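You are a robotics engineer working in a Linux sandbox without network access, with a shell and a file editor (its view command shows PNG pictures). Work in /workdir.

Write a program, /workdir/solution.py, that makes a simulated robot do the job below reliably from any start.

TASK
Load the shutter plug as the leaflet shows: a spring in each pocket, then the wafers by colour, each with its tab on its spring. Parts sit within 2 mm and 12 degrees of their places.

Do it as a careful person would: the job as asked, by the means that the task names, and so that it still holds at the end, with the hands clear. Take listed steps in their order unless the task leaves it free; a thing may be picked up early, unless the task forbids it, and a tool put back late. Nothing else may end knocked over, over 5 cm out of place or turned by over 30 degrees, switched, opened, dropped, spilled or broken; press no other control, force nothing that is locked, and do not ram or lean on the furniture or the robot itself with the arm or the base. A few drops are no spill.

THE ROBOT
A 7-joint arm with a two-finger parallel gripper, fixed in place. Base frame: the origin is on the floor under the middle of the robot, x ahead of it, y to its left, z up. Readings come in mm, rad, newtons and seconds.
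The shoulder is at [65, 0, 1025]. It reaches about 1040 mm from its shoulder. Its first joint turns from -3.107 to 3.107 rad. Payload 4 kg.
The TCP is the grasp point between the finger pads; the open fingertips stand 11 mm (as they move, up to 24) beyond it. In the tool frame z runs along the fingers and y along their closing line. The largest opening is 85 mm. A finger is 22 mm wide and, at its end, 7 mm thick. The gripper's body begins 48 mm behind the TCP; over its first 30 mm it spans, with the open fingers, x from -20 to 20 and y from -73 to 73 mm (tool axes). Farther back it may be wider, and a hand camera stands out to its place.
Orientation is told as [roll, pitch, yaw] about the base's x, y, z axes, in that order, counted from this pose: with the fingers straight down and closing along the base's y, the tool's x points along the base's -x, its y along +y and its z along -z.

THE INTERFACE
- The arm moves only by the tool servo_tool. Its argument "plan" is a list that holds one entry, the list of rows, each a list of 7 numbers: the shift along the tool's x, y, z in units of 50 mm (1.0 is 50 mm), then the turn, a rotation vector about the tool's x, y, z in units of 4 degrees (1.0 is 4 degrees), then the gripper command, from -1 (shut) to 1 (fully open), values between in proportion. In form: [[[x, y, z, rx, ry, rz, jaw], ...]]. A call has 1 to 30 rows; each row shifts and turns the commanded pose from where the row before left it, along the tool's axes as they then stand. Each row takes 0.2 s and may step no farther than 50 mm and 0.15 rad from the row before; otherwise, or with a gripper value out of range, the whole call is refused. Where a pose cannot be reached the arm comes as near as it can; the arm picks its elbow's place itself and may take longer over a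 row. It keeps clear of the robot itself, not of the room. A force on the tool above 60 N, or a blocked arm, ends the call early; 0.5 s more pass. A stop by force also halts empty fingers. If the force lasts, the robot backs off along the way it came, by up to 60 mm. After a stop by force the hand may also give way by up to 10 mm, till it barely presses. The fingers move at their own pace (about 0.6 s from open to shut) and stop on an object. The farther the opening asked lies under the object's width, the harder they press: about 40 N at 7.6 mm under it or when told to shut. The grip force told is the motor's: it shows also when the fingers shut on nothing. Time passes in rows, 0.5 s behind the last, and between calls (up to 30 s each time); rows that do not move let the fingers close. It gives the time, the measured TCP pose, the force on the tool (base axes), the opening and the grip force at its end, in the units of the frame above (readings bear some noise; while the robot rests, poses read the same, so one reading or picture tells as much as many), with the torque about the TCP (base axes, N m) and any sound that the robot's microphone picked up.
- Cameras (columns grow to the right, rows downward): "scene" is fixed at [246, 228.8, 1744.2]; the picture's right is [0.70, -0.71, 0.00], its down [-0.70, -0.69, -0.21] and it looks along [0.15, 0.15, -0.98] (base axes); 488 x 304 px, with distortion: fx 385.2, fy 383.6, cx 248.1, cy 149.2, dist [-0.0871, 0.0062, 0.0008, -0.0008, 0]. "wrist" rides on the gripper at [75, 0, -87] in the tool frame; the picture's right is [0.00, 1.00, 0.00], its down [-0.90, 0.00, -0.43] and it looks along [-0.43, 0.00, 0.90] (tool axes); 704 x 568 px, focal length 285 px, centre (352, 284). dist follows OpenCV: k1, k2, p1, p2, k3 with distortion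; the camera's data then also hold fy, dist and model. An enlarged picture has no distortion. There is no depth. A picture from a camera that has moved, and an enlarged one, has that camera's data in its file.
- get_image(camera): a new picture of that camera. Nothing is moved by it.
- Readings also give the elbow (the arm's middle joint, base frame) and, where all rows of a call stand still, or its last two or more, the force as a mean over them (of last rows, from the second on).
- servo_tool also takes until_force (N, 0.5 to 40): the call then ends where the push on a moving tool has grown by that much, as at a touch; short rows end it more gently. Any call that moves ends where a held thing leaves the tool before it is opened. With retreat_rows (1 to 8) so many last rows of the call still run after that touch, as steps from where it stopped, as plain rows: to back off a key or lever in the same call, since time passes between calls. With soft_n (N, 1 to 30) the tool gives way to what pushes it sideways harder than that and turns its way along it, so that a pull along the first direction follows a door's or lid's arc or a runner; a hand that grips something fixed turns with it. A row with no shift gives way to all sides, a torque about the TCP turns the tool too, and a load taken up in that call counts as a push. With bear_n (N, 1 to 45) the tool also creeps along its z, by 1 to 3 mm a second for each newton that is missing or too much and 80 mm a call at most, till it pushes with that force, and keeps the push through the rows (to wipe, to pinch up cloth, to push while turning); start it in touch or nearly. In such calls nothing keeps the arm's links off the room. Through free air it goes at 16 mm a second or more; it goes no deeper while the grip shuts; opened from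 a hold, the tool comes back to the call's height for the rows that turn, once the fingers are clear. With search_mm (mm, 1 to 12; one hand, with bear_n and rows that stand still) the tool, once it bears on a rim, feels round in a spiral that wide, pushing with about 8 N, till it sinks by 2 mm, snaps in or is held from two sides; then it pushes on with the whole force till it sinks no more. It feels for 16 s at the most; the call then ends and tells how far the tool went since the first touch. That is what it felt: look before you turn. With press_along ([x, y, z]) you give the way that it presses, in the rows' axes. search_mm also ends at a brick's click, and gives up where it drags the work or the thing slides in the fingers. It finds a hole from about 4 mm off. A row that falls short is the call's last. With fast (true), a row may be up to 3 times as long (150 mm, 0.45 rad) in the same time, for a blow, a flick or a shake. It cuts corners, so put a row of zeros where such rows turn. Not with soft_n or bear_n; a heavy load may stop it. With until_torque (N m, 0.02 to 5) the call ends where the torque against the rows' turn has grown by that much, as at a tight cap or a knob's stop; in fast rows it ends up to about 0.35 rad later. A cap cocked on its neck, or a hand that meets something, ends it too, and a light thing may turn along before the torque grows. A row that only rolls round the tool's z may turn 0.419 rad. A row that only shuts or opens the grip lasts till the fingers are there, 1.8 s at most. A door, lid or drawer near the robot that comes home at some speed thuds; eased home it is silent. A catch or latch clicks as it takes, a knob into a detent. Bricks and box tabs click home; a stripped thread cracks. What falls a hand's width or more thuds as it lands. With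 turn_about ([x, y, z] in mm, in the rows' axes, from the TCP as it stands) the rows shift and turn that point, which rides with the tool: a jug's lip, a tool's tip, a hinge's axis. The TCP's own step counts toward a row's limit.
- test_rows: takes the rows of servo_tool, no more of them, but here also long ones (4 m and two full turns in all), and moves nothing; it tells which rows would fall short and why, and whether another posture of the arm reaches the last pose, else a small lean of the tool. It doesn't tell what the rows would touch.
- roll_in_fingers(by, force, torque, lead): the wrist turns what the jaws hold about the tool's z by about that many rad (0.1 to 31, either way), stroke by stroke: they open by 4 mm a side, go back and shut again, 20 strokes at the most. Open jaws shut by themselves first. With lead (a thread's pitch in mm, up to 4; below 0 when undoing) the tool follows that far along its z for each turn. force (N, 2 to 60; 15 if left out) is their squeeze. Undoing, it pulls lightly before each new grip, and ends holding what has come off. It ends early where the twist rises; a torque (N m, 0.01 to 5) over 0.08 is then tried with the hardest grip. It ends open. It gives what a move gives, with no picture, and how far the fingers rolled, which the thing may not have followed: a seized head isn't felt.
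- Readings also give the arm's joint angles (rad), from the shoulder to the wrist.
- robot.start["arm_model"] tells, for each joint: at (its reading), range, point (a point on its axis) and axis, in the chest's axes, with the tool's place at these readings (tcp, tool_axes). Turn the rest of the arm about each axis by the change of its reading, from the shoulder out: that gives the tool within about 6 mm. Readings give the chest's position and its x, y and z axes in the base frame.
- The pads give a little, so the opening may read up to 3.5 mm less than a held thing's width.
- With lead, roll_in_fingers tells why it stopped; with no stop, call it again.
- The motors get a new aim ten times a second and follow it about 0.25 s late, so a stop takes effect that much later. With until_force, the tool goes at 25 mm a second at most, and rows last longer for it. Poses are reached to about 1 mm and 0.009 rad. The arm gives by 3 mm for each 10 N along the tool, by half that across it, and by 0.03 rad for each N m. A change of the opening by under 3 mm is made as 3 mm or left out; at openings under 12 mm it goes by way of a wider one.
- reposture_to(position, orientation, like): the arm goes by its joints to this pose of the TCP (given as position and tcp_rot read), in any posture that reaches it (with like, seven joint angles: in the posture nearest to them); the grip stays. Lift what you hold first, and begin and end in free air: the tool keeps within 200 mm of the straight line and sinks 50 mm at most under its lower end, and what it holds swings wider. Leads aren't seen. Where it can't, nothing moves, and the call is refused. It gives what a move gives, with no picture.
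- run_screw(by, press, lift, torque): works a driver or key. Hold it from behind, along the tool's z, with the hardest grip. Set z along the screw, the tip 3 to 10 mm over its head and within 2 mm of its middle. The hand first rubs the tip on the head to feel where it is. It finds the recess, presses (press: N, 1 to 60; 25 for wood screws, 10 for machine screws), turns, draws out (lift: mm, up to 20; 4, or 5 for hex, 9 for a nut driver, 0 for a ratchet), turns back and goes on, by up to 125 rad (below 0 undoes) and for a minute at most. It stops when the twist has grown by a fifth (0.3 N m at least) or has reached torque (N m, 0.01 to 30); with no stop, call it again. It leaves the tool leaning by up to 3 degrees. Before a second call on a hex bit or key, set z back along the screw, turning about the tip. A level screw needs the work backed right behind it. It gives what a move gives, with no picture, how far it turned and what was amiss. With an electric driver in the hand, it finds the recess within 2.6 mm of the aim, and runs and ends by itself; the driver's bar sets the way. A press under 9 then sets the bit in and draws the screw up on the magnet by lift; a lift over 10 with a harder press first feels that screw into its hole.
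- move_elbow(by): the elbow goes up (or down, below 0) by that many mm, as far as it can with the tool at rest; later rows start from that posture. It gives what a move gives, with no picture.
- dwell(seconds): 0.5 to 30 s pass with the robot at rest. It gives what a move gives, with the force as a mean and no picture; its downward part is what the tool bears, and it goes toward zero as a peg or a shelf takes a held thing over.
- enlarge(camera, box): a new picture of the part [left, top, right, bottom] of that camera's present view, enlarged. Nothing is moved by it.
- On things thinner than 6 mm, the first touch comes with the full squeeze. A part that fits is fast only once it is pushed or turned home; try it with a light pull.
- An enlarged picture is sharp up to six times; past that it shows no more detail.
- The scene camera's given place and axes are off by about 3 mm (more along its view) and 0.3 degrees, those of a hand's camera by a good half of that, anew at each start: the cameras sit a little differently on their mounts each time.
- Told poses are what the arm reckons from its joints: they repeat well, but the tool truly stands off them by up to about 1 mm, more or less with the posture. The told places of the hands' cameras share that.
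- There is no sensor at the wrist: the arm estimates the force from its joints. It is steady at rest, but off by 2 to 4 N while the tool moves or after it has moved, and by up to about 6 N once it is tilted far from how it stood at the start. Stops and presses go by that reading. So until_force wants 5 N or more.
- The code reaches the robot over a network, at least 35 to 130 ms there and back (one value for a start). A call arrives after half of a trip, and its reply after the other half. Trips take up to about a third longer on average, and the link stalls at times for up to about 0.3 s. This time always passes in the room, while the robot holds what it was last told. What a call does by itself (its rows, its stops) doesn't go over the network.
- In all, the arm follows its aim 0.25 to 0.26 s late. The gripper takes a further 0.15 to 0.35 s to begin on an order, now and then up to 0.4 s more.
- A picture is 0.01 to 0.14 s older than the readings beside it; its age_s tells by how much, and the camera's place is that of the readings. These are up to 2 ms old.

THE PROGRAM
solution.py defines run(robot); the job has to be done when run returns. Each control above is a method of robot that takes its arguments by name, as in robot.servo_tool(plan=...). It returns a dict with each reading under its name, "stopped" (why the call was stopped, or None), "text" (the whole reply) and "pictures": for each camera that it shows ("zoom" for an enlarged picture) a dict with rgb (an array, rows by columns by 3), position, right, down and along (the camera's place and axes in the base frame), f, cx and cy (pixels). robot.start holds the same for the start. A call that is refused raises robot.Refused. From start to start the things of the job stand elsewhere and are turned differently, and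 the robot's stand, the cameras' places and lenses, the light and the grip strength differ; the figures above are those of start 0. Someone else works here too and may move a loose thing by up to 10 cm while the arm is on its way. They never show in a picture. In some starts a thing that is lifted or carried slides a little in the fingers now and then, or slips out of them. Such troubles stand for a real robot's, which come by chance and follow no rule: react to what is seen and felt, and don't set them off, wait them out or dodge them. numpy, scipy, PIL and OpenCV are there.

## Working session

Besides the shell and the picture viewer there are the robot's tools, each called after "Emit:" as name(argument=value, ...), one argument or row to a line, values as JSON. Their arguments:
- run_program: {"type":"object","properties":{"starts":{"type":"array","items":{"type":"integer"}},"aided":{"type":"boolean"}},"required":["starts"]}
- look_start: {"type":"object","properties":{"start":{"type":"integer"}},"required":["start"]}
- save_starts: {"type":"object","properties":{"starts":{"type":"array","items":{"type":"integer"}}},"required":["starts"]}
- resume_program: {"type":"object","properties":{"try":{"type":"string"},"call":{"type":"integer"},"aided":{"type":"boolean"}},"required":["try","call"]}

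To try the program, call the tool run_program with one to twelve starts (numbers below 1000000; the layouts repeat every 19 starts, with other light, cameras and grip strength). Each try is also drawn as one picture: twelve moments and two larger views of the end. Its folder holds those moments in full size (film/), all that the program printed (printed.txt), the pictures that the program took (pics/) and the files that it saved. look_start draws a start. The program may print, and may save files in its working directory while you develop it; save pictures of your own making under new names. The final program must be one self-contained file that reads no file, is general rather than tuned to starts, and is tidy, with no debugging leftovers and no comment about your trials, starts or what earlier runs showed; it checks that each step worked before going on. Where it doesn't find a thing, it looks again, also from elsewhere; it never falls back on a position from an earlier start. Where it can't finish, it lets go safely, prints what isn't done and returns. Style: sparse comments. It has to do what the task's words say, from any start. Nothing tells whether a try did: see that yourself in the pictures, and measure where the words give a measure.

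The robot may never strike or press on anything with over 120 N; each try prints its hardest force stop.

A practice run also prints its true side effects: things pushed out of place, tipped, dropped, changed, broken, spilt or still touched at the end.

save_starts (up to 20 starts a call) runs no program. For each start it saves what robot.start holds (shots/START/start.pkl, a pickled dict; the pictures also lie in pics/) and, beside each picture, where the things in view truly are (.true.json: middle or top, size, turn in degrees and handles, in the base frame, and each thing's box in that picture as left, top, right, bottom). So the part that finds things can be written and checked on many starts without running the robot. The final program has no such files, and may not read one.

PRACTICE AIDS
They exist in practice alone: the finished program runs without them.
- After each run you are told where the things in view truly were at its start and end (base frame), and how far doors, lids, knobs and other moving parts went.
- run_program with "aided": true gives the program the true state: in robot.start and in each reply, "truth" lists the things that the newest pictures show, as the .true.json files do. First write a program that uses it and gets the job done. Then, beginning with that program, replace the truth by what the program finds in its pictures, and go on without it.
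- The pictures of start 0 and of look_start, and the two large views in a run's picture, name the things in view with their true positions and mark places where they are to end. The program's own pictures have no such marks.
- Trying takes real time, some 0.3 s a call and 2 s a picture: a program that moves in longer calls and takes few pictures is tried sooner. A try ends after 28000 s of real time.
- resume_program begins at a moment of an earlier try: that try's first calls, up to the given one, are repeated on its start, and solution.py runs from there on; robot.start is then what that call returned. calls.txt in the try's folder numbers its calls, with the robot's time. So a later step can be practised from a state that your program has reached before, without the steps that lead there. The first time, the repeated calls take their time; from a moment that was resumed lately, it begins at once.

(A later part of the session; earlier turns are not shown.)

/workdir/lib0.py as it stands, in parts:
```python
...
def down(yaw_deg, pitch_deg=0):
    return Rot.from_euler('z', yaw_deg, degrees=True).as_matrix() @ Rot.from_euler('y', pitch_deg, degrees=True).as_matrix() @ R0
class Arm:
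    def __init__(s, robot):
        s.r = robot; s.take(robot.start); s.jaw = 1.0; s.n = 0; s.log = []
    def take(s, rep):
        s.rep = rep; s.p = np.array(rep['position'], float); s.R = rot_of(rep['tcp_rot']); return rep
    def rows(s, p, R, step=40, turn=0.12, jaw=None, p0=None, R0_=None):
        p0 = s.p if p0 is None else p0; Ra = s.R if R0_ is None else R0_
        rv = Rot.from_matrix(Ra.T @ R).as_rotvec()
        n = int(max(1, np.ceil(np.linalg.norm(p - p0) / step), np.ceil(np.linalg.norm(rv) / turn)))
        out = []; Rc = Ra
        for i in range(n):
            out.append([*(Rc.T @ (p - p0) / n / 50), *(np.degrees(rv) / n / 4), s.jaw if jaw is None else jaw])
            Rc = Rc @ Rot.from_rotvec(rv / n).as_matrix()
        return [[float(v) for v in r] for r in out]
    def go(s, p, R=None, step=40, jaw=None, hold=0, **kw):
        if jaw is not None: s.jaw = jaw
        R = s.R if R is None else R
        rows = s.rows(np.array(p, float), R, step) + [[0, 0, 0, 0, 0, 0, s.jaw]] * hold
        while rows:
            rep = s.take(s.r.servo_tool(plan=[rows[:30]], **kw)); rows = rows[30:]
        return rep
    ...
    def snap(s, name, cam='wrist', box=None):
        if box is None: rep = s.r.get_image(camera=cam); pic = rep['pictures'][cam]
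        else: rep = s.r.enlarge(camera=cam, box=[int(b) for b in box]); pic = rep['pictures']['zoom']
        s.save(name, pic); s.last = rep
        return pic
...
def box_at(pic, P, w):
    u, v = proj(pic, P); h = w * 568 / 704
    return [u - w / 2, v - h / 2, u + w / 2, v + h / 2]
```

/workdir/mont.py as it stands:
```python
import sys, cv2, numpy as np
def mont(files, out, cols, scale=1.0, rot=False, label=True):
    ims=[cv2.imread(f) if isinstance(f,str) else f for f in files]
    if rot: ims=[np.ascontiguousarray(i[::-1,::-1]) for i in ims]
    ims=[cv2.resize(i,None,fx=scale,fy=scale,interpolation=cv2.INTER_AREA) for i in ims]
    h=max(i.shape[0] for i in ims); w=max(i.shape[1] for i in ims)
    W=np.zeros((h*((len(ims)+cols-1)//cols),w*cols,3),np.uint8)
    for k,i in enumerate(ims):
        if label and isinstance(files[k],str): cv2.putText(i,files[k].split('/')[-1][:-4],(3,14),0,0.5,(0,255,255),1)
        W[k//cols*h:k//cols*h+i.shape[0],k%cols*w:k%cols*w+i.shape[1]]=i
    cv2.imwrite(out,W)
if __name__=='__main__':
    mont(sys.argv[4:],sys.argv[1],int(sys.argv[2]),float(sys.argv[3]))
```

Emit:
run_program(
  starts=[0,2,3,4,5,6,7,8,9,20],
  aided=true,
)

```text
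start 0: the program ran to its end; ended at 12 s after 9 calls; force stops 0; side effects: none; picture: runs/005_start0/film.png
truly, at the start (base frame, mm): 
truly, at the end (base frame, mm): copper wafer middle [648.0, 185.0, 763.0], turned -56.0 degrees; brass wafer middle [585.0, 278.0, 763.0], turned -56.0 degrees; steel wafer middle [617.0, 232.0, 763.0], turned -56.0 degrees; steel wafer middle [601.0, 255.0, 763.0], turned -56.0 degrees; copper wafer middle [632.0, 209.0, 763.0], turned -56.0 degrees; brass wafer middle [570.0, 302.0, 763.0], turned -56.0 degrees; wafer holder middle [608.0, 243.0, 749.0], turned -56.0 degrees; shutter plug middle [460.0, 424.0, 776.0], turned -45.0 degrees; leaflet middle [679.0, 510.0, 873.0], turned -48.0 degrees; spring holder middle [318.0, 523.0, 750.0], turned -45.0 degrees
13

start 2: the program ran to its end; ended at 7 s after 9 calls; force stops 0; side effects: none; picture: runs/005_start2/film.png
truly, at the start (base frame, mm): brass wafer middle [642.0, 374.0, 763.0], turned -68.0 degrees; steel wafer middle [662.0, 322.0, 763.0], turned -68.0 degrees; steel wafer middle [652.0, 348.0, 763.0], turned -68.0 degrees; brass wafer middle [631.0, 400.0, 763.0], turned -68.0 degrees
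truly, at the end (base frame, mm): wafer spring middle [257.0, 573.0, 746.0], turned 16.0 degrees; copper wafer middle [683.0, 270.0, 763.0], turned -68.0 degrees; wafer spring middle [273.0, 561.0, 746.0], turned -167.0 degrees; wafer spring middle [332.0, 518.0, 746.0], turned -1.0 degrees; wafer spring middle [409.0, 619.0, 746.0], turned -115.0 degrees; copper wafer middle [673.0, 296.0, 763.0], turned -68.0 degrees; shutter plug middle [495.0, 460.0, 776.0], turned -45.0 degrees; wafer holder middle [656.0, 334.0, 749.0], turned -68.0 degrees; spring holder middle [354.0, 559.0, 750.0], turned -45.0 degrees
9

start 3: the program ran to its end; ended at 11 s after 9 calls; force stops 0; side effects: none; picture: runs/005_start3/film.png
truly, at the start (base frame, mm): brass wafer middle [499.0, 237.0, 763.0], turned -27.0 degrees; steel wafer middle [549.0, 212.0, 763.0], turned -27.0 degrees; steel wafer middle [524.0, 224.0, 763.0], turned -27.0 degrees; copper wafer middle [574.0, 199.0, 763.0], turned -27.0 degrees; brass wafer middle [474.0, 249.0, 763.0], turned -27.0 degrees; spring holder middle [389.0, 453.0, 750.0], turned -45.0 degrees
truly, at the end (base frame, mm): copper wafer middle [599.0, 186.0, 763.0], turned -27.0 degrees; brass wafer middle [499.0, 237.0, 763.0], turned -27.0 degrees; steel wafer middle [549.0, 212.0, 763.0], turned -27.0 degrees; steel wafer middle [524.0, 224.0, 763.0], turned -27.0 degrees; wafer spring middle [410.0, 373.0, 746.0], turned -41.0 degrees; copper wafer middle [574.0, 199.0, 763.0], turned -27.0 degrees; wafer spring middle [506.0, 474.0, 746.0], turned -40.0 degrees; brass wafer middle [474.0, 249.0, 763.0], turned -27.0 degrees; shutter plug middle [530.0, 354.0, 776.0], turned -45.0 degrees; wafer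 holder middle [536.0, 217.0, 749.0], turned -27.0 degrees; spring holder middle [389.0, 453.0, 750.0], turned -45.0 degrees; leaflet middle [634.0, 573.0, 873.0], turned -52.0 degrees
13

start 4: the program ran to its end; ended at 11 s after 9 calls; force stops 0; side effects: none; picture: runs/005_start4/film.png
truly, at the start (base frame, mm): spring holder middle [305.0, 450.0, 750.0], turned -47.0 degrees; shutter plug middle [460.0, 354.0, 776.0], turned -45.0 degrees
truly, at the end (base frame, mm): copper wafer middle [494.0, 148.0, 763.0], turned -44.0 degrees; brass wafer middle [413.0, 225.0, 763.0], turned -44.0 degrees; steel wafer middle [453.0, 187.0, 763.0], turned -44.0 degrees; steel wafer middle [433.0, 206.0, 763.0], turned -44.0 degrees; copper wafer middle [474.0, 167.0, 763.0], turned -44.0 degrees; wafer spring middle [371.0, 313.0, 746.0], turned -98.0 degrees; brass wafer middle [393.0, 245.0, 763.0], turned -44.0 degrees; shutter plug middle [460.0, 354.0, 776.0], turned -45.0 degrees; leaflet middle [559.0, 499.0, 873.0], turned -59.0 degrees; wafer holder middle [442.0, 195.0, 749.0], turned -44.0 degrees; spring holder middle [305.0, 450.0, 750.0], turned -47.0 degrees
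14

start 5: the program ran to its end; ended at 10 s after 9 calls; force stops 0; side effects: none; picture: runs/005_start5/film.png
truly, at the start (base frame, mm): wafer spring middle [367.0, 575.0, 746.0], turned -89.0 degrees; copper wafer middle [696.0, 278.0, 763.0], turned -23.0 degrees; brass wafer middle [593.0, 322.0, 763.0], turned -23.0 degrees; wafer spring middle [478.0, 631.0, 746.0], turned 155.0 degrees; steel wafer middle [645.0, 300.0, 763.0], turned -23.0 degrees; steel wafer middle [619.0, 311.0, 763.0], turned -23.0 degrees; copper wafer middle [671.0, 289.0, 763.0], turned -23.0 degrees; brass wafer middle [568.0, 333.0, 763.0], turned -23.0 degrees; wafer holder middle [632.0, 305.0, 749.0], turned -23.0 degrees; shutter plug middle [566.0, 460.0, 776.0], turned -45.0 degrees; spring holder middle [424.0, 559.0, 750.0], turned -45.0 degrees
truly, at the end (base frame, mm): copper wafer middle [696.0, 278.0, 763.0], turned -23.0 degrees; brass wafer middle [593.0, 322.0, 763.0], turned -23.0 degrees; steel wafer middle [645.0, 300.0, 763.0], turned -23.0 degrees; steel wafer middle [619.0, 311.0, 763.0], turned -23.0 degrees; wafer spring middle [520.0, 496.0, 746.0], turned -157.0 degrees; copper wafer middle [671.0, 289.0, 763.0], turned -23.0 degrees; brass wafer middle [568.0, 333.0, 763.0], turned -23.0 degrees; wafer holder middle [632.0, 305.0, 749.0], turned -23.0 degrees; shutter plug middle [566.0, 460.0, 776.0], turned -45.0 degrees; spring holder middle [424.0, 559.0, 750.0], turned -45.0 degrees; leaflet middle [748.0, 660.0, 873.0], turned -43.0 degrees
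16

start 6: the program ran to its end; ended at 11 s after 9 calls; force stops 0; side effects: none; picture: runs/005_start6/film.png
truly, at the start (base frame, mm): brass wafer middle [522.0, 232.0, 763.0], turned -61.0 degrees; brass wafer middle [509.0, 256.0, 763.0], turned -61.0 degrees; spring holder middle [460.0, 453.0, 750.0], turned -45.0 degrees
truly, at the end (base frame, mm): copper wafer middle [577.0, 134.0, 763.0], turned -61.0 degrees; brass wafer middle [522.0, 232.0, 763.0], turned -61.0 degrees; steel wafer middle [550.0, 183.0, 763.0], turned -61.0 degrees; wafer spring middle [527.0, 497.0, 746.0], turned -21.0 degrees; steel wafer middle [536.0, 207.0, 763.0], turned -61.0 degrees; wafer spring middle [458.0, 412.0, 746.0], turned -56.0 degrees; copper wafer middle [564.0, 159.0, 763.0], turned -61.0 degrees; wafer spring middle [577.0, 450.0, 746.0], turned 45.0 degrees; brass wafer middle [509.0, 256.0, 763.0], turned -61.0 degrees; shutter plug middle [601.0, 354.0, 776.0], turned -45.0 degrees; wafer holder middle [542.0, 194.0, 749.0], turned -61.0 degrees; spring holder middle [460.0, 453.0, 750.0], turned -45.0 degrees; leaflet middle [763.0, 583.0, 873.0], turned -38.0 degrees
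13

start 7: the program ran to its end; ended at 13 s after 9 calls; force stops 0; side effects: none; picture: runs/005_start7/film.png
truly, at the start (base frame, mm): copper wafer middle [476.0, 252.0, 763.0], turned -48.0 degrees; brass wafer middle [401.0, 335.0, 763.0], turned -48.0 degrees; steel wafer middle [438.0, 293.0, 763.0], turned -48.0 degrees; steel wafer middle [420.0, 314.0, 763.0], turned -48.0 degrees; copper wafer middle [457.0, 272.0, 763.0], turned -48.0 degrees; brass wafer middle [382.0, 356.0, 763.0], turned -48.0 degrees; spring holder middle [354.0, 559.0, 750.0], turned -45.0 degrees
truly, at the end (base frame, mm): copper wafer middle [476.0, 252.0, 763.0], turned -48.0 degrees; brass wafer middle [401.0, 335.0, 763.0], turned -48.0 degrees; steel wafer middle [438.0, 293.0, 763.0], turned -48.0 degrees; steel wafer middle [420.0, 314.0, 763.0], turned -48.0 degrees; copper wafer middle [457.0, 272.0, 763.0], turned -48.0 degrees; brass wafer middle [382.0, 356.0, 763.0], turned -48.0 degrees; wafer holder middle [428.0, 303.0, 749.0], turned -48.0 degrees; shutter plug middle [495.0, 460.0, 776.0], turned -45.0 degrees; leaflet middle [669.0, 514.0, 873.0], turned -38.0 degrees; spring holder middle [354.0, 559.0, 750.0], turned -45.0 degrees
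13

start 8: the program ran to its end; ended at 11 s after 9 calls; force stops 0; side effects: none; picture: runs/005_start8/film.png
truly, at the start (base frame, mm): spring holder middle [388.0, 405.0, 750.0], turned -34.0 degrees
truly, at the end (base frame, mm): copper wafer middle [621.0, 317.0, 763.0], turned -13.0 degrees; brass wafer middle [512.0, 342.0, 763.0], turned -13.0 degrees; steel wafer middle [567.0, 329.0, 763.0], turned -13.0 degrees; steel wafer middle [539.0, 336.0, 763.0], turned -13.0 degrees; wafer spring middle [427.0, 352.0, 746.0], turned 102.0 degrees; copper wafer middle [594.0, 323.0, 763.0], turned -13.0 degrees; brass wafer middle [485.0, 348.0, 763.0], turned -13.0 degrees; wafer holder middle [553.0, 331.0, 749.0], turned -13.0 degrees; shutter plug middle [530.0, 495.0, 776.0], turned -45.0 degrees; spring holder middle [388.0, 405.0, 750.0], turned -34.0 degrees; leaflet middle [622.0, 702.0, 873.0], turned -55.0 degrees
14

start 9: the program ran to its end; ended at 11 s after 9 calls; force stops 0; side effects: none; picture: runs/005_start9/film.png
truly, at the start (base frame, mm): copper wafer middle [524.0, 286.0, 763.0], turned -39.0 degrees; brass wafer middle [437.0, 356.0, 763.0], turned -39.0 degrees
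truly, at the end (base frame, mm): copper wafer middle [546.0, 269.0, 763.0], turned -39.0 degrees; brass wafer middle [458.0, 339.0, 763.0], turned -39.0 degrees; steel wafer middle [502.0, 304.0, 763.0], turned -39.0 degrees; steel wafer middle [480.0, 321.0, 763.0], turned -39.0 degrees; copper wafer middle [524.0, 286.0, 763.0], turned -39.0 degrees; brass wafer middle [437.0, 356.0, 763.0], turned -39.0 degrees; wafer holder middle [490.0, 312.0, 749.0], turned -39.0 degrees; shutter plug middle [495.0, 460.0, 776.0], turned -45.0 degrees; spring holder middle [354.0, 559.0, 750.0], turned -45.0 degrees; leaflet middle [571.0, 711.0, 873.0], turned -45.0 degrees
15

start 20: the program ran to its end; ended at 10 s after 9 calls; force stops 0; side effects: none; picture: runs/005_start20/film.png
truly, at the start (base frame, mm): copper wafer middle [538.0, 178.0, 763.0], turned -65.0 degrees; steel wafer middle [514.0, 229.0, 763.0], turned -65.0 degrees; steel wafer middle [502.0, 254.0, 763.0], turned -65.0 degrees; copper wafer middle [526.0, 204.0, 763.0], turned -65.0 degrees; shutter plug middle [460.0, 424.0, 776.0], turned -45.0 degrees; spring holder middle [318.0, 523.0, 750.0], turned -45.0 degrees; wafer holder middle [507.0, 241.0, 749.0], turned -65.0 degrees
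truly, at the end (base frame, mm): copper wafer middle [538.0, 178.0, 763.0], turned -65.0 degrees; brass wafer middle [490.0, 280.0, 763.0], turned -65.0 degrees; steel wafer middle [514.0, 229.0, 763.0], turned -65.0 degrees; steel wafer middle [502.0, 254.0, 763.0], turned -65.0 degrees; copper wafer middle [526.0, 204.0, 763.0], turned -65.0 degrees; brass wafer middle [478.0, 305.0, 763.0], turned -65.0 degrees; wafer holder middle [507.0, 241.0, 749.0], turned -65.0 degrees; shutter plug middle [460.0, 424.0, 776.0], turned -45.0 degrees; leaflet middle [656.0, 551.0, 873.0], turned -28.0 degrees; spring holder middle [318.0, 523.0, 750.0], turned -45.0 degrees
14
```

```bash
cd /workdir; python3 -c "
import json,glob
from mont import *
S=[0,2,3,4,5,6,7,8,9,20]
for s in S:
    T=json.load(open(f'runs/005_start{s}/truth.json'))
    print(s,[(t['centre'],t['tilt']) if t['tilt'] or t['centre'][2]!=746 else t['centre'][:2] for t in T if t['name']=='wafer spring'],{t['name'] for t in T}-{'wafer spring','brass wafer','steel wafer','copper wafer','leaflet','shutter plug','wafer holder','spring holder'})
ims=[cv2.imread(f'runs/005_start{s}/o1.png')[:420] for s in S[:9]]
mont(ims,'pics/m.png',3,0.9)
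"
```

```text
0 [[293.0, 652.0], [334.0, 623.0], [354.0, 578.0]] set()
2 [[257.0, 573.0], [273.0, 561.0], [332.0, 518.0], [409.0, 619.0]] set()
3 [[356.0, 561.0], [410.0, 373.0], [506.0, 474.0]] set()
4 [[250.0, 409.0], [254.0, 471.0], [305.0, 504.0], [371.0, 313.0]] set()
5 [[367.0, 575.0], [450.0, 607.0], [478.0, 631.0], [477.0, 588.0], [513.0, 583.0], [520.0, 496.0]] set()
6 [[527.0, 497.0], [458.0, 412.0], [577.0, 450.0]] set()
7 [[247.0, 556.0], [269.0, 526.0], [310.0, 523.0]] set()
8 [[271.0, 677.0], [419.0, 627.0], [316.0, 547.0], [427.0, 352.0]] set()
9 [[250.0, 631.0], [365.0, 634.0], [418.0, 598.0], [293.0, 503.0], [319.0, 537.0]] set()
20 [[228.0, 544.0], [227.0, 479.0], [279.0, 439.0], [337.0, 544.0]] set()
```

View /workdir/pics/m.png

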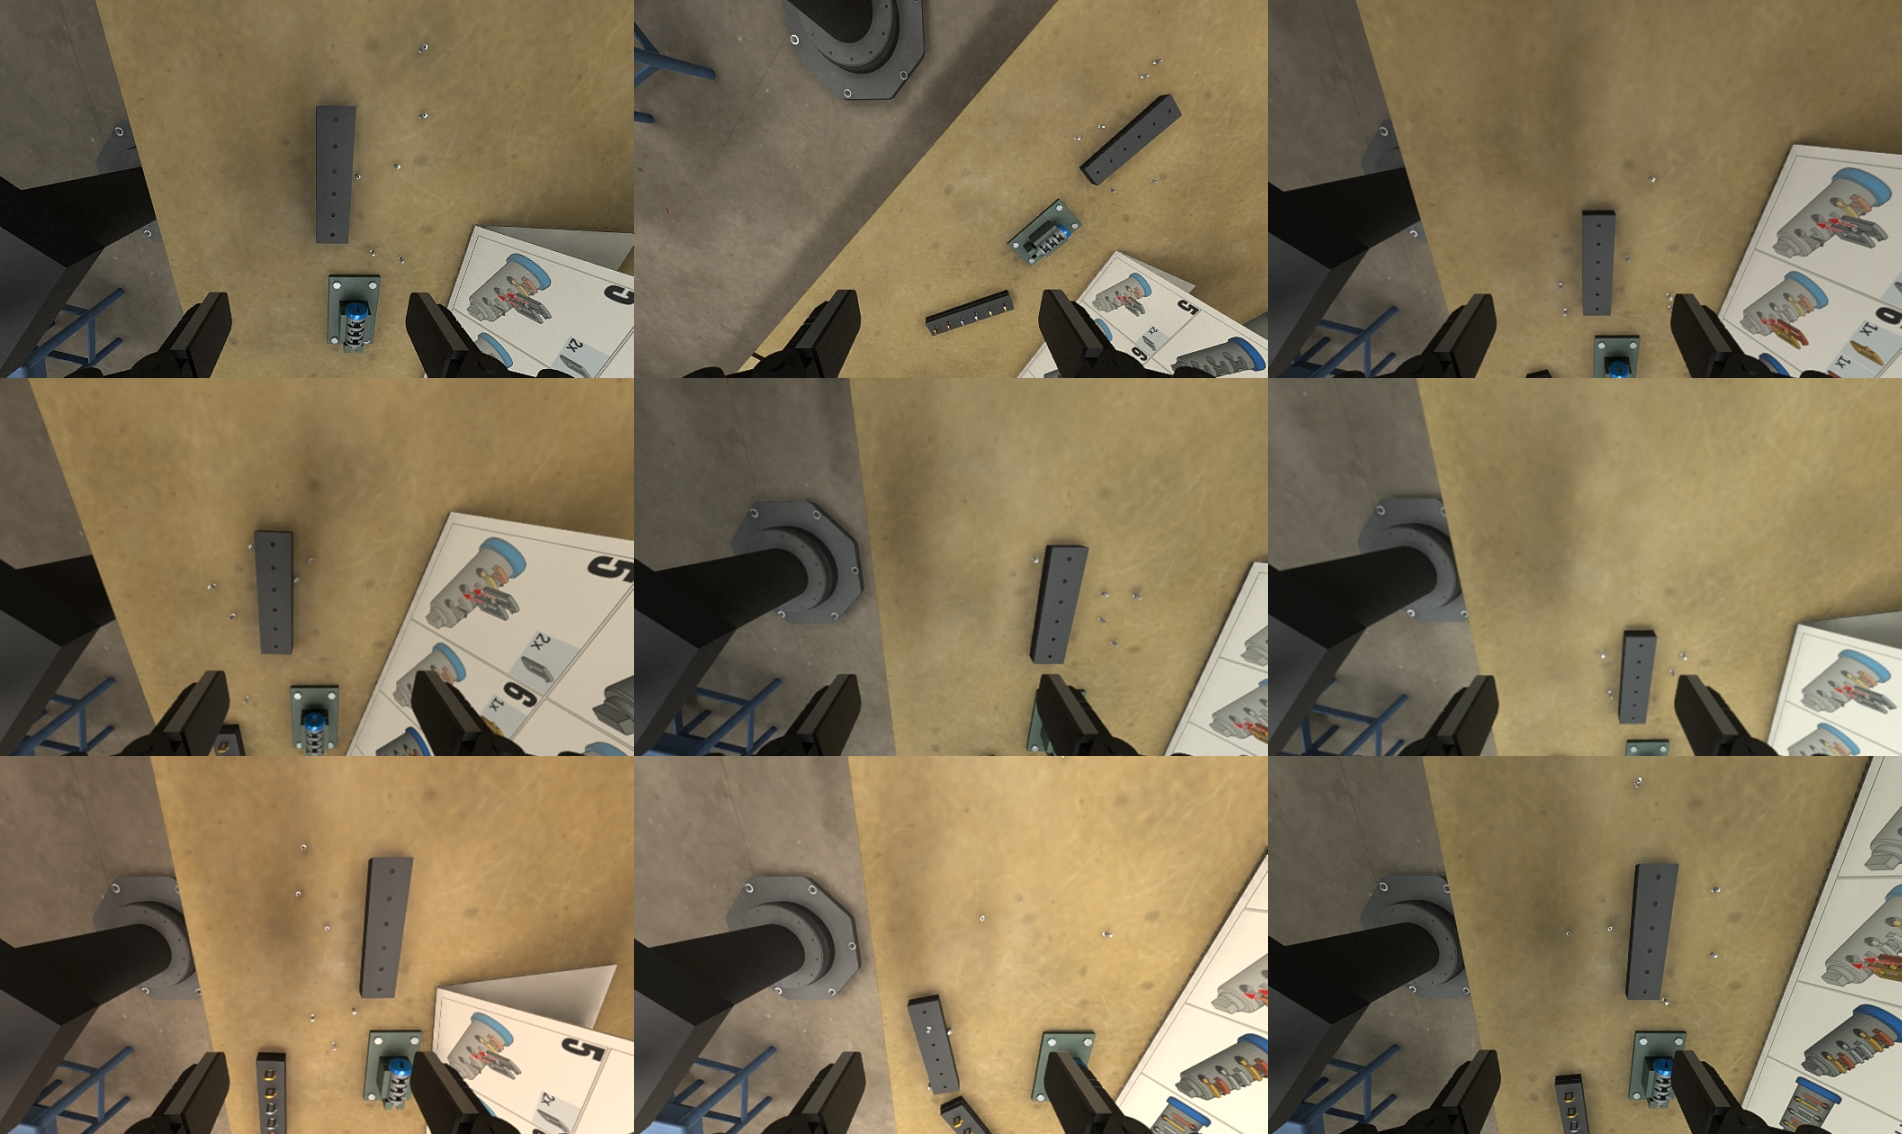

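```bash
cd /workdir; cat runs/005_start2/calls.txt; python3 -c "
import pickle
from mont import *
for k in ['over','o1','o2','o3']:
    p=pickle.load(open(f'runs/005_start2/{k}.pkl','rb')); print(p['tcp'],p['R'].round(2).tolist())
a=cv2.imread('runs/005_start8/o2.png')[60:330,120:520]; b=cv2.imread('runs/005_start4/o1.png')[100:370,150:550]
mont([cv2.resize(a,None,fx=2,fy=2),cv2.resize(b,None,fx=2,fy=2)],'pics/m.png',2,1)
"
```

```text
1 1.3 s servo_tool
2 3.9 s servo_tool
3 4.0 s get_image
4 4.8 s servo_tool
5 4.9 s get_image
6 5.7 s servo_tool
7 5.8 s get_image
8 7.0 s servo_tool
9 7.0 s get_image
[ 407.   297.8 1064.2] [[-1.0, 0.01, 0.0], [0.01, 1.0, 0.01], [-0.0, 0.01, -1.0]]
[ 407.1  298.5 1063.6] [[-1.0, 0.02, 0.01], [0.02, 1.0, 0.01], [-0.01, 0.01, -1.0]]
[ 407.2  300.1 1062.3] [[-1.0, 0.01, 0.01], [0.01, 1.0, 0.01], [-0.01, 0.01, -1.0]]
[ 430.8  297.8 1043.8] [[-0.99, 0.12, 0.01], [0.12, 0.99, 0.02], [-0.01, 0.02, -1.0]]
```

View /workdir/pics/m.png

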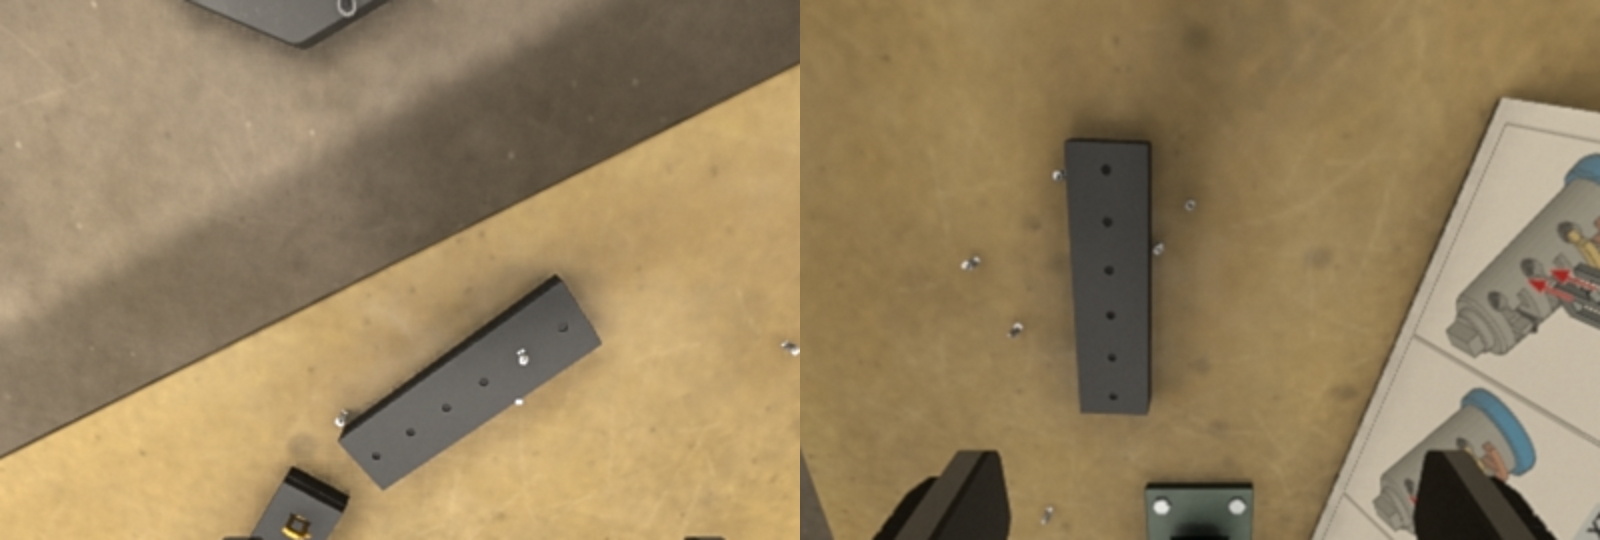

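```bash
cd /workdir; cat lib0.py > solution.py; cat >> solution.py <<'EOF'
import sys
def run(robot):
    sys.stdout = open('log.txt', 'w', buffering=1)
    a = Arm(robot)
    def show(tag):
        r = a.rep; print(tag, r['t'], r['position'], r['tcp_rot'], r['finger_gap'], r['grasp_force'], r['contact_force'], r['joint angles'], r['stopped'])
    a.take(robot.reposture_to(position=[400, 380, 1020], orientation=[0, 0, -np.pi / 4], like=[0.8, 0.4, 0, 1.4, 0, 1.35, 1.55])); show('rep'); print(a.rep['text'])
    plug = np.array([495., 460, 776])
    a.go(plug + [0, 0, 120], down(-135)); show('go')
    a.go(plug + [0, 0, 60], down(-135), jaw=-0.6); show('go')
    for i in range(3):
        a.take(robot.servo_tool(plan=[[[0, 0, 0, 0, 0, 0, a.jaw]]])); show('zero')
    for d in (0.1, 0.1, 0.1, 0.3, 0.3, -0.1, -0.1, -0.3, -0.3, 1, -1):
        a.take(robot.servo_tool(plan=[[[d / 50, 0, 0, 0, 0, 0, a.jaw]]])); show(f'x{d}')
    for i in range(3):
        a.take(robot.dwell(seconds=1)); show('dwell')
    for i in range(4):
        a.go(plug + [0, 0, 60], down(-135)); show('fix')
    for j in (-0.7, -0.8, -0.9, -1, -0.9, -0.8, -0.6):
        a.go(plug + [0, 0, 60], down(-135), jaw=j, hold=3); show(f'jaw{j}')
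    k = 0
    for yaw, pitch in ((-135, 0), (-135, 25), (-45, 0), (-45, 25), (-225, 0), (-225, 25), (-225, -25), (-315, 0)):
        R = down(yaw, pitch)
        for h in (125, 150):
            c = R @ np.array([75., 0, -87]); d = R @ Rot.from_euler('y', 0).as_matrix() @ np.array([-0.43, 0, 0.9])
            p = plug + [0, 0, 8] - d * (h + 30) - c
            a.go(p, R, jaw=1.0, hold=2); show(f'view{k}')
            pic = a.snap(f'w{k}')
            a.snap(f'pl{k}', box=box_at(pic, plug + [0, 0, 5], 130)); k += 1
    a.go(plug + [-50, -50, 150], down(-135))
    for j in (1, 0.5, 0, -0.5, -0.9, -1):
        a.go(a.p, jaw=j, hold=6); show(f'jaw{j}')
        pic = a.snap(f'f{j}')
        g = a.rep['finger_gap']
        for sgn in (1, -1):
            a.snap(f'fz{j}_{sgn}', box=box_at(pic, a.p + a.R @ [11, sgn * (g / 2 + 3), 5], 130))
EOF
```

```text
(no output)
```

Emit:
run_program(
  starts=[2],
)

```text
start 2: the program ran to its end; ended at 90 s after 104 calls; force stops 0; side effects: none; picture: runs/006_start2/film.png
truly, at the start (base frame, mm): brass wafer middle [642.0, 374.0, 763.0], turned -68.0 degrees; steel wafer middle [662.0, 322.0, 763.0], turned -68.0 degrees; steel wafer middle [652.0, 348.0, 763.0], turned -68.0 degrees; brass wafer middle [631.0, 400.0, 763.0], turned -68.0 degrees
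truly, at the end (base frame, mm): wafer spring middle [257.0, 573.0, 746.0], turned 16.0 degrees; copper wafer middle [683.0, 270.0, 763.0], turned -68.0 degrees; wafer spring middle [273.0, 561.0, 746.0], turned -167.0 degrees; brass wafer middle [642.0, 374.0, 763.0], turned -68.0 degrees; wafer spring middle [332.0, 518.0, 746.0], turned -1.0 degrees; steel wafer middle [662.0, 322.0, 763.0], turned -68.0 degrees; wafer spring middle [409.0, 619.0, 746.0], turned -115.0 degrees; steel wafer middle [652.0, 348.0, 763.0], turned -68.0 degrees; wafer spring middle [423.0, 559.0, 746.0], turned -174.0 degrees; copper wafer middle [673.0, 296.0, 763.0], turned -68.0 degrees; wafer spring middle [346.0, 486.0, 746.0], turned 57.0 degrees; brass wafer middle [631.0, 400.0, 763.0], turned -68.0 degrees; shutter plug middle [495.0, 460.0, 776.0], turned -45.0 degrees; spring holder middle [354.0, 559.0, 750.0], turned -45.0 degrees; wafer holder middle [656.0, 334.0, 749.0], turned -68.0 degrees; leaflet middle [759.0, 594.0, 873.0], turned -24.0 degrees
```

```bash
cd /workdir; cat runs/006_start2/log.txt
```

```text
rep 4.4 [399.8, 379.8, 1019.6] [0.0, -0.005, -0.785] 85.1 0.0 [-0.9, 1.6, -1.0] [0.867, 0.499, 0.044, 1.279, -0.017, 1.363, 1.531] None
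t: 4.4
position: [399.8, 379.8, 1019.6]
tcp_rot: [0.0, -0.005, -0.785]
contact_force: [-0.9, 1.6, -1.0]
wrist_torque: [-0.18, -0.16, -0.03]
finger_gap: 85.1
grasp_force: 0.0
joint angles: [0.867, 0.499, 0.044, 1.279, -0.017, 1.363, 1.531]
elbow: [195.2, 149.9, 1394.0]
chest position: [-0.1, 0.1, 1025.2]
chest axes: [[1.0, 0.0, 0.0], [0.0, 1.0, 0.0], [0.0, 0.0, 1.0]]
go 7.7 [494.6, 460.8, 896.3] [-0.008, -0.002, -2.36] 85.1 0.0 [-0.4, 0.9, -0.2] [0.955, 0.913, 0.372, 0.937, -0.309, 1.34, 0.136] None
go 9.3 [495.1, 459.8, 836.0] [0.0, -0.003, -2.353] 16.8 0.0 [-1.7, 0.4, -0.6] [0.958, 0.969, 0.353, 1.021, -0.309, 1.203, 0.152] None
zero 10.1 [495.2, 459.9, 836.4] [0.0, -0.002, -2.353] 16.8 0.0 [-1.7, 0.4, -0.7] [0.958, 0.967, 0.353, 1.021, -0.309, 1.203, 0.152] None
zero 10.9 [495.1, 459.8, 836.3] [0.0, -0.002, -2.353] 16.8 0.0 [-1.8, 0.5, -0.6] [0.958, 0.969, 0.353, 1.021, -0.309, 1.203, 0.152] None
zero 11.7 [495.1, 459.9, 836.3] [0.0, -0.002, -2.353] 16.8 0.0 [-1.9, 0.5, -0.8] [0.958, 0.969, 0.353, 1.021, -0.309, 1.203, 0.152] None
x0.1 12.4 [495.2, 459.8, 836.3] [0.0, -0.002, -2.353] 16.8 0.0 [-1.7, 0.5, -0.8] [0.958, 0.969, 0.353, 1.021, -0.309, 1.203, 0.152] None
x0.1 13.2 [495.1, 459.9, 836.3] [0.0, -0.002, -2.353] 16.8 0.0 [-1.7, 0.4, -0.8] [0.958, 0.969, 0.353, 1.021, -0.309, 1.203, 0.152] None
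x0.1 14.0 [495.1, 459.9, 836.3] [0.0, -0.002, -2.353] 16.8 0.1 [-1.7, 0.5, -0.7] [0.958, 0.969, 0.353, 1.021, -0.309, 1.203, 0.152] None
x0.3 14.8 [496.0, 460.7, 836.2] [0.0, -0.002, -2.353] 16.8 0.1 [-1.3, 0.5, -0.8] [0.958, 0.97, 0.353, 1.014, -0.309, 1.206, 0.152] None
x0.3 15.6 [495.9, 460.6, 836.1] [0.0, -0.002, -2.353] 16.8 0.1 [-1.3, 0.7, -0.8] [0.958, 0.97, 0.351, 1.016, -0.309, 1.204, 0.152] None
x-0.1 16.4 [495.9, 460.7, 836.2] [0.0, -0.002, -2.353] 16.8 0.1 [-1.2, 0.7, -0.8] [0.958, 0.97, 0.351, 1.016, -0.309, 1.204, 0.152] None
x-0.1 17.1 [495.9, 460.6, 836.2] [0.0, -0.002, -2.353] 16.8 0.0 [-1.4, 0.7, -0.9] [0.958, 0.97, 0.351, 1.016, -0.309, 1.204, 0.152] None
x-0.3 17.9 [495.9, 460.6, 836.2] [0.0, -0.002, -2.353] 16.8 0.1 [-1.4, 0.6, -0.9] [0.958, 0.97, 0.351, 1.016, -0.309, 1.204, 0.152] None
x-0.3 18.7 [495.1, 459.9, 836.1] [0.0, -0.002, -2.353] 16.8 0.1 [-1.4, 0.7, -0.9] [0.958, 0.967, 0.351, 1.021, -0.309, 1.203, 0.152] None
x1 19.5 [495.7, 460.6, 836.2] [0.0, -0.002, -2.353] 16.8 0.1 [-0.8, 0.2, -0.8] [0.958, 0.97, 0.351, 1.014, -0.309, 1.206, 0.15] None
x-1 20.3 [494.8, 459.6, 836.2] [0.0, -0.002, -2.353] 16.8 0.0 [-0.5, 0.8, -1.4] [0.958, 0.967, 0.351, 1.023, -0.309, 1.201, 0.152] None
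dwell 21.9 [494.8, 459.8, 836.4] [0.0, -0.002, -2.353] 16.8 0.0 [-0.6, 0.9, -1.4] [0.958, 0.967, 0.351, 1.021, -0.309, 1.201, 0.152] None
dwell 23.4 [494.8, 459.8, 836.4] [0.0, -0.002, -2.353] 16.8 0.1 [-0.6, 0.8, -1.4] [0.958, 0.967, 0.351, 1.021, -0.309, 1.201, 0.152] None
dwell 25.0 [494.8, 459.8, 836.4] [0.0, -0.002, -2.353] 16.8 0.0 [-0.6, 0.8, -1.4] [0.958, 0.967, 0.351, 1.021, -0.309, 1.201, 0.152] None
fix 25.8 [495.7, 460.6, 836.4] [-0.002, 0.007, -2.353] 16.8 0.0 [-1.3, -0.3, 0.1] [0.958, 0.963, 0.351, 1.031, -0.311, 1.187, 0.155] None
fix 26.6 [494.8, 459.8, 835.0] [0.0, -0.003, -2.361] 16.8 0.1 [-1.2, 0.5, 0.4] [0.958, 0.969, 0.353, 1.023, -0.311, 1.199, 0.145] None
fix 27.4 [494.6, 460.1, 836.4] [0.005, 0.0, -2.354] 16.8 0.1 [-0.9, 0.5, -0.4] [0.963, 0.967, 0.354, 1.023, -0.305, 1.199, 0.145] None
fix 28.1 [495.4, 459.5, 836.5] [-0.004, -0.002, -2.355] 16.8 0.1 [-1.3, 1.0, -0.7] [0.955, 0.967, 0.349, 1.021, -0.311, 1.203, 0.152] None
jaw-0.7 29.5 [494.7, 459.9, 835.3] [0.005, -0.002, -2.356] 12.8 0.1 [-1.4, 0.6, -0.7] [0.963, 0.967, 0.353, 1.025, -0.305, 1.197, 0.145] None
jaw-0.8 30.9 [495.2, 460.7, 836.4] [-0.005, 0.007, -2.356] 7.7 0.0 [-1.3, 0.3, -0.8] [0.956, 0.962, 0.347, 1.031, -0.311, 1.187, 0.152] None
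jaw-0.9 32.8 [495.4, 459.8, 836.0] [0.005, -0.005, -2.355] 4.0 0.0 [-0.9, -0.7, -0.5] [0.96, 0.97, 0.353, 1.016, -0.304, 1.208, 0.143] None
jaw-1 34.2 [495.4, 459.7, 836.2] [-0.005, 0.002, -2.354] 0.0 30.2 [-0.5, 0.1, -1.0] [0.955, 0.963, 0.347, 1.03, -0.311, 1.192, 0.152] None
jaw-0.9 35.5 [494.5, 460.3, 836.3] [0.003, 0.004, -2.363] 4.0 0.2 [-1.2, 0.3, -0.4] [0.963, 0.963, 0.353, 1.031, -0.305, 1.19, 0.138] None
jaw-0.8 36.9 [495.0, 459.7, 835.3] [0.005, -0.005, -2.355] 8.0 0.0 [-1.2, 1.5, 0.0] [0.96, 0.97, 0.351, 1.018, -0.304, 1.204, 0.143] None
jaw-0.6 38.3 [494.7, 460.2, 836.2] [-0.005, 0.002, -2.354] 16.8 0.0 [-0.7, 1.0, -0.9] [0.956, 0.963, 0.346, 1.03, -0.309, 1.192, 0.15] None
view0 40.0 [489.1, 454.2, 836.4] [-0.005, 0.002, -2.356] 85.1 0.1 [-0.2, 0.1, -0.3] [0.96, 0.942, 0.344, 1.073, -0.307, 1.171, 0.155] None
view1 41.4 [497.0, 461.3, 858.9] [0.005, -0.005, -2.356] 85.1 0.1 [-1.0, -0.2, 0.0] [0.965, 0.955, 0.377, 0.976, -0.314, 1.267, 0.145] None
view2 43.5 [474.2, 439.4, 828.5] [0.003, 0.436, -2.353] 85.1 0.0 [-0.8, 1.5, -0.5] [1.091, 0.717, 0.414, 1.754, -0.773, 0.358, 0.642] None
view3 44.9 [473.6, 439.2, 853.0] [0.002, 0.437, -2.362] 85.1 0.0 [-1.1, 0.5, -1.0] [1.134, 0.682, 0.478, 1.74, -0.728, 0.422, 0.581] None
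view4 48.9 [500.5, 454.0, 836.1] [0.003, 0.005, -0.785] 85.1 0.0 [-1.1, 0.8, -0.4] [0.885, 0.953, 0.211, 1.03, -0.192, 1.173, 1.669] None
view5 50.3 [493.4, 462.1, 858.9] [0.004, -0.003, -0.785] 85.1 0.1 [-1.4, -0.2, -1.2] [0.906, 0.93, 0.215, 0.998, -0.178, 1.225, 1.639] None
view6 52.3 [515.6, 438.4, 827.8] [-0.005, 0.44, -0.791] 85.1 0.1 [-2.2, -1.0, 0.3] [0.552, 1.042, -0.023, 0.955, -0.428, 1.279, 1.943] None
view7 53.7 [516.0, 439.3, 853.5] [0.001, 0.433, -0.778] 85.1 0.0 [-0.8, -0.8, 0.3] [0.555, 1.009, -0.024, 0.935, -0.415, 1.319, 1.925] None
view8 59.4 [500.7, 453.1, 842.5] [0.214, 0.16, 1.054] 85.1 0.1 [-1.1, 1.2, -0.5] [0.545, 1.527, -2.056, 0.536, 1.74, 2.004, 3.061] None
view9 60.4 [500.5, 452.0, 842.7] [0.215, 0.161, 1.061] 85.1 0.2 [-1.9, 0.8, -0.7] [0.534, 1.517, -1.998, 0.546, 1.682, 1.988, 3.061] None
view10 61.4 [500.4, 452.3, 842.7] [0.215, 0.159, 1.061] 85.1 0.1 [-1.9, 0.9, -0.7] [0.536, 1.517, -2.0, 0.545, 1.684, 1.988, 3.061] None
view11 62.4 [498.8, 452.1, 842.9] [0.206, 0.161, 1.07] 85.1 0.2 [-2.0, -0.4, 0.4] [0.536, 1.517, -1.995, 0.557, 1.684, 1.99, 3.06] None
view12 63.4 [498.7, 452.0, 842.4] [0.209, 0.145, 1.086] 85.1 0.0 [-1.6, -0.2, -0.1] [0.522, 1.522, -1.998, 0.588, 1.679, 1.983, 3.06] None
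view13 64.4 [498.3, 450.8, 842.7] [0.21, 0.145, 1.094] 85.1 0.2 [-1.6, 0.1, -0.1] [0.52, 1.522, -1.997, 0.595, 1.677, 1.984, 3.065] None
view14 66.4 [500.7, 466.7, 837.2] [0.002, -0.003, 0.789] 85.1 0.1 [-0.3, -0.4, -1.1] [0.431, 1.449, -1.714, 0.942, 1.555, 1.754, 2.546] None
view15 67.8 [493.3, 457.6, 858.3] [0.002, -0.003, 0.782] 85.1 0.1 [-1.2, 0.7, -0.6] [0.412, 1.415, -1.721, 0.983, 1.522, 1.777, 2.512] None
jaw1 75.9 [445.0, 410.3, 926.0] [0.005, 0.002, -2.354] 85.1 0.2 [-1.7, 0.8, -1.1] [0.291, 1.155, -1.517, 1.218, 1.168, 1.667, -0.73] None
jaw0.5 78.6 [445.0, 410.4, 926.0] [0.005, 0.002, -2.354] 64.3 0.0 [-1.8, 0.8, -1.0] [0.291, 1.155, -1.517, 1.218, 1.168, 1.667, -0.73] None
jaw0 81.5 [445.0, 410.4, 926.0] [0.005, 0.002, -2.354] 42.4 0.1 [-1.9, 0.8, -1.0] [0.291, 1.155, -1.517, 1.218, 1.168, 1.667, -0.73] None
jaw-0.5 84.2 [445.0, 410.4, 926.0] [0.005, 0.002, -2.354] 21.1 0.0 [-1.9, 0.8, -1.1] [0.291, 1.155, -1.517, 1.218, 1.168, 1.667, -0.73] None
jaw-0.9 87.1 [445.0, 410.3, 926.0] [0.005, 0.002, -2.354] 4.8 0.1 [-1.8, 0.9, -1.1] [0.291, 1.155, -1.517, 1.218, 1.168, 1.667, -0.73] None
jaw-1 89.6 [445.0, 410.3, 926.0] [0.005, 0.002, -2.354] 0.0 29.5 [-1.8, 0.8, -1.1] [0.291, 1.155, -1.517, 1.218, 1.168, 1.667, -0.73] None
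```

```bash
cd /workdir; python3 - <<'EOF'
s=open('lib0.py').read()
s=s.replace("s.take(robot.start); s.jaw = 1.0;","s.take(robot.start); s.sync(); s.jaw = 1.0;")
s=s.replace("    def rows(s,","    def sync(s):\n        s.cp = s.p.copy(); s.cR = s.R.copy()\n    def rows(s,")
s=s.replace("p0 = s.p if p0 is None else p0; Ra = s.R if R0_ is None else R0_","p0 = s.cp; Ra = s.cR")
s=s.replace("R = s.R if R is None else R","R = s.cR if R is None else R")
s=s.replace("        while rows:\n","        s.cp = np.array(p, float); s.cR = R\n        while rows:\n")
open('lib0.py','w').write(s)
EOF
cat lib0.py > solution.py; cat >> solution.py <<'EOF'
import sys
def run(robot):
    sys.stdout = open('log.txt', 'w', buffering=1)
    a = Arm(robot)
    L = []
    def show(tag):
        r = a.rep
        L.append((tag, a.cp.copy(), a.cR.copy(), a.p.copy(), a.R.copy(), r['joint angles'], r['contact_force']))
        pickle.dump(L, open('L.pkl', 'wb'))
    a.take(robot.reposture_to(position=[400, 380, 1020], orientation=[0, 0, -np.pi / 4], like=[0.8, 0.4, 0, 1.4, 0, 1.35, 1.55]))
    a.cp = np.array([400., 380, 1020]); a.cR = down(-45)
    P = np.array([495., 460, 836])
    a.go(P, down(-135), jaw=-0.6); show('go')
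    for ax in range(3):
        e = np.eye(3)[ax]
        for d in list(np.arange(1, 21) * 0.2) + list(np.arange(19, -1, -1) * 0.2):
            a.go(P + e * d); show(f'lin{ax}')
    for ax in range(3):
        e = np.eye(3)[ax]
        for d in list(np.arange(1, 16) * 0.1) + list(np.arange(14, -1, -1) * 0.1):
            a.go(P, Rot.from_rotvec(e * np.radians(d)).as_matrix() @ down(-135)); show(f'rot{ax}')
    for k in range(30):
        d = np.array([0.1, 0, 0]) * k
        a.go(P + d + [0, 0, 10]); a.go(P + d); show('drop')
EOF
```

```text
(no output)
```

Emit:
run_program(
  starts=[2],
)

```text
start 2: the program ran to its end; ended at 219 s after 272 calls; force stops 0; side effects: none; picture: runs/007_start2/film.png
truly, at the start (base frame, mm): brass wafer middle [642.0, 374.0, 763.0], turned -68.0 degrees; steel wafer middle [662.0, 322.0, 763.0], turned -68.0 degrees; steel wafer middle [652.0, 348.0, 763.0], turned -68.0 degrees; brass wafer middle [631.0, 400.0, 763.0], turned -68.0 degrees
truly, at the end (base frame, mm): wafer spring middle [257.0, 573.0, 746.0], turned 16.0 degrees; wafer spring middle [273.0, 561.0, 746.0], turned -167.0 degrees; brass wafer middle [642.0, 374.0, 763.0], turned -68.0 degrees; wafer spring middle [332.0, 518.0, 746.0], turned -1.0 degrees; steel wafer middle [662.0, 322.0, 763.0], turned -68.0 degrees; wafer spring middle [409.0, 619.0, 746.0], turned -115.0 degrees; steel wafer middle [652.0, 348.0, 763.0], turned -68.0 degrees; wafer spring middle [423.0, 559.0, 746.0], turned -174.0 degrees; wafer spring middle [346.0, 486.0, 746.0], turned 57.0 degrees; brass wafer middle [631.0, 400.0, 763.0], turned -68.0 degrees; shutter plug middle [495.0, 460.0, 776.0], turned -45.0 degrees; spring holder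 middle [354.0, 559.0, 750.0], turned -45.0 degrees; wafer holder middle [656.0, 334.0, 749.0], turned -68.0 degrees; leaflet middle [759.0, 594.0, 873.0], turned -24.0 degrees
```

```bash
cd /workdir; python3 -c "import matplotlib; print(matplotlib.__version__)"; cat > plot.py <<'EOF'
import numpy as np, cv2
COL=[(0,0,220),(0,160,0),(220,0,0),(0,0,0),(200,0,200),(0,160,200),(160,160,0)]
def plot(series,title='',w=620,h=300,x=None):
    im=np.full((h,w,3),255,np.uint8)
    lo=min(np.nanmin(s) for s in series); hi=max(np.nanmax(s) for s in series)+1e-9
    st=10**np.floor(np.log10((hi-lo)/3)); st*= 2 if (hi-lo)/st>14 else 1
    Y=lambda v:int(h-12-(v-lo)/(hi-lo)*(h-30))
    for g in np.arange(np.ceil(lo/st)*st,hi,st):
        cv2.line(im,(40,Y(g)),(w,Y(g)),(220,220,220)); cv2.putText(im,f'{g:.3g}',(0,Y(g)+4),0,0.35,(0,0,0))
    for s,c in zip(series,COL):
        xx=np.arange(len(s)) if x is None else np.asarray(x,float)
        X=(45+(xx-xx.min())/(np.ptp(xx)+1e-9)*(w-55)).astype(int)
        pts=np.array([[a,Y(b)] for a,b in zip(X,s)])
        if x is None: cv2.polylines(im,[pts],False,c)
        for p in pts: cv2.circle(im,tuple(int(v) for v in p),2,c,-1)
    cv2.putText(im,title,(45,12),0,0.45,(0,0,0)); return im
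EOF
python3 -c "
import pickle
from plot import *; from mont import *; from lib0 import *
L=pickle.load(open('runs/007_start2/L.pkl','rb'))
ims=[]
for t in ['lin0','lin1','lin2','rot0','rot1','rot2','drop']:
    S=[l for l in L if l[0]==t]
    P=np.array([495,460,836.])
    c=np.array([l[1] for l in S])-P; p=np.array([l[3] for l in S])-P
    rc=np.degrees([Rot.from_matrix(l[2]@down(-135).T).as_rotvec() for l in S]); r=np.degrees([Rot.from_matrix(l[4]@down(-135).T).as_rotvec() for l in S])
    ims.append(plot([*p.T,c.sum(1)],t+' pos',480,240)); ims.append(plot([*r.T,rc.sum(1)],t+' rot',480,240))
mont(ims,'pics/m.png',4)
"
```

```text
Traceback (most recent call last):
  File "<string>", line 1, in <module>
    import matplotlib; print(matplotlib.__version__)
    ^^^^^^^^^^^^^^^^^
ModuleNotFoundError: No module named 'matplotlib'
```

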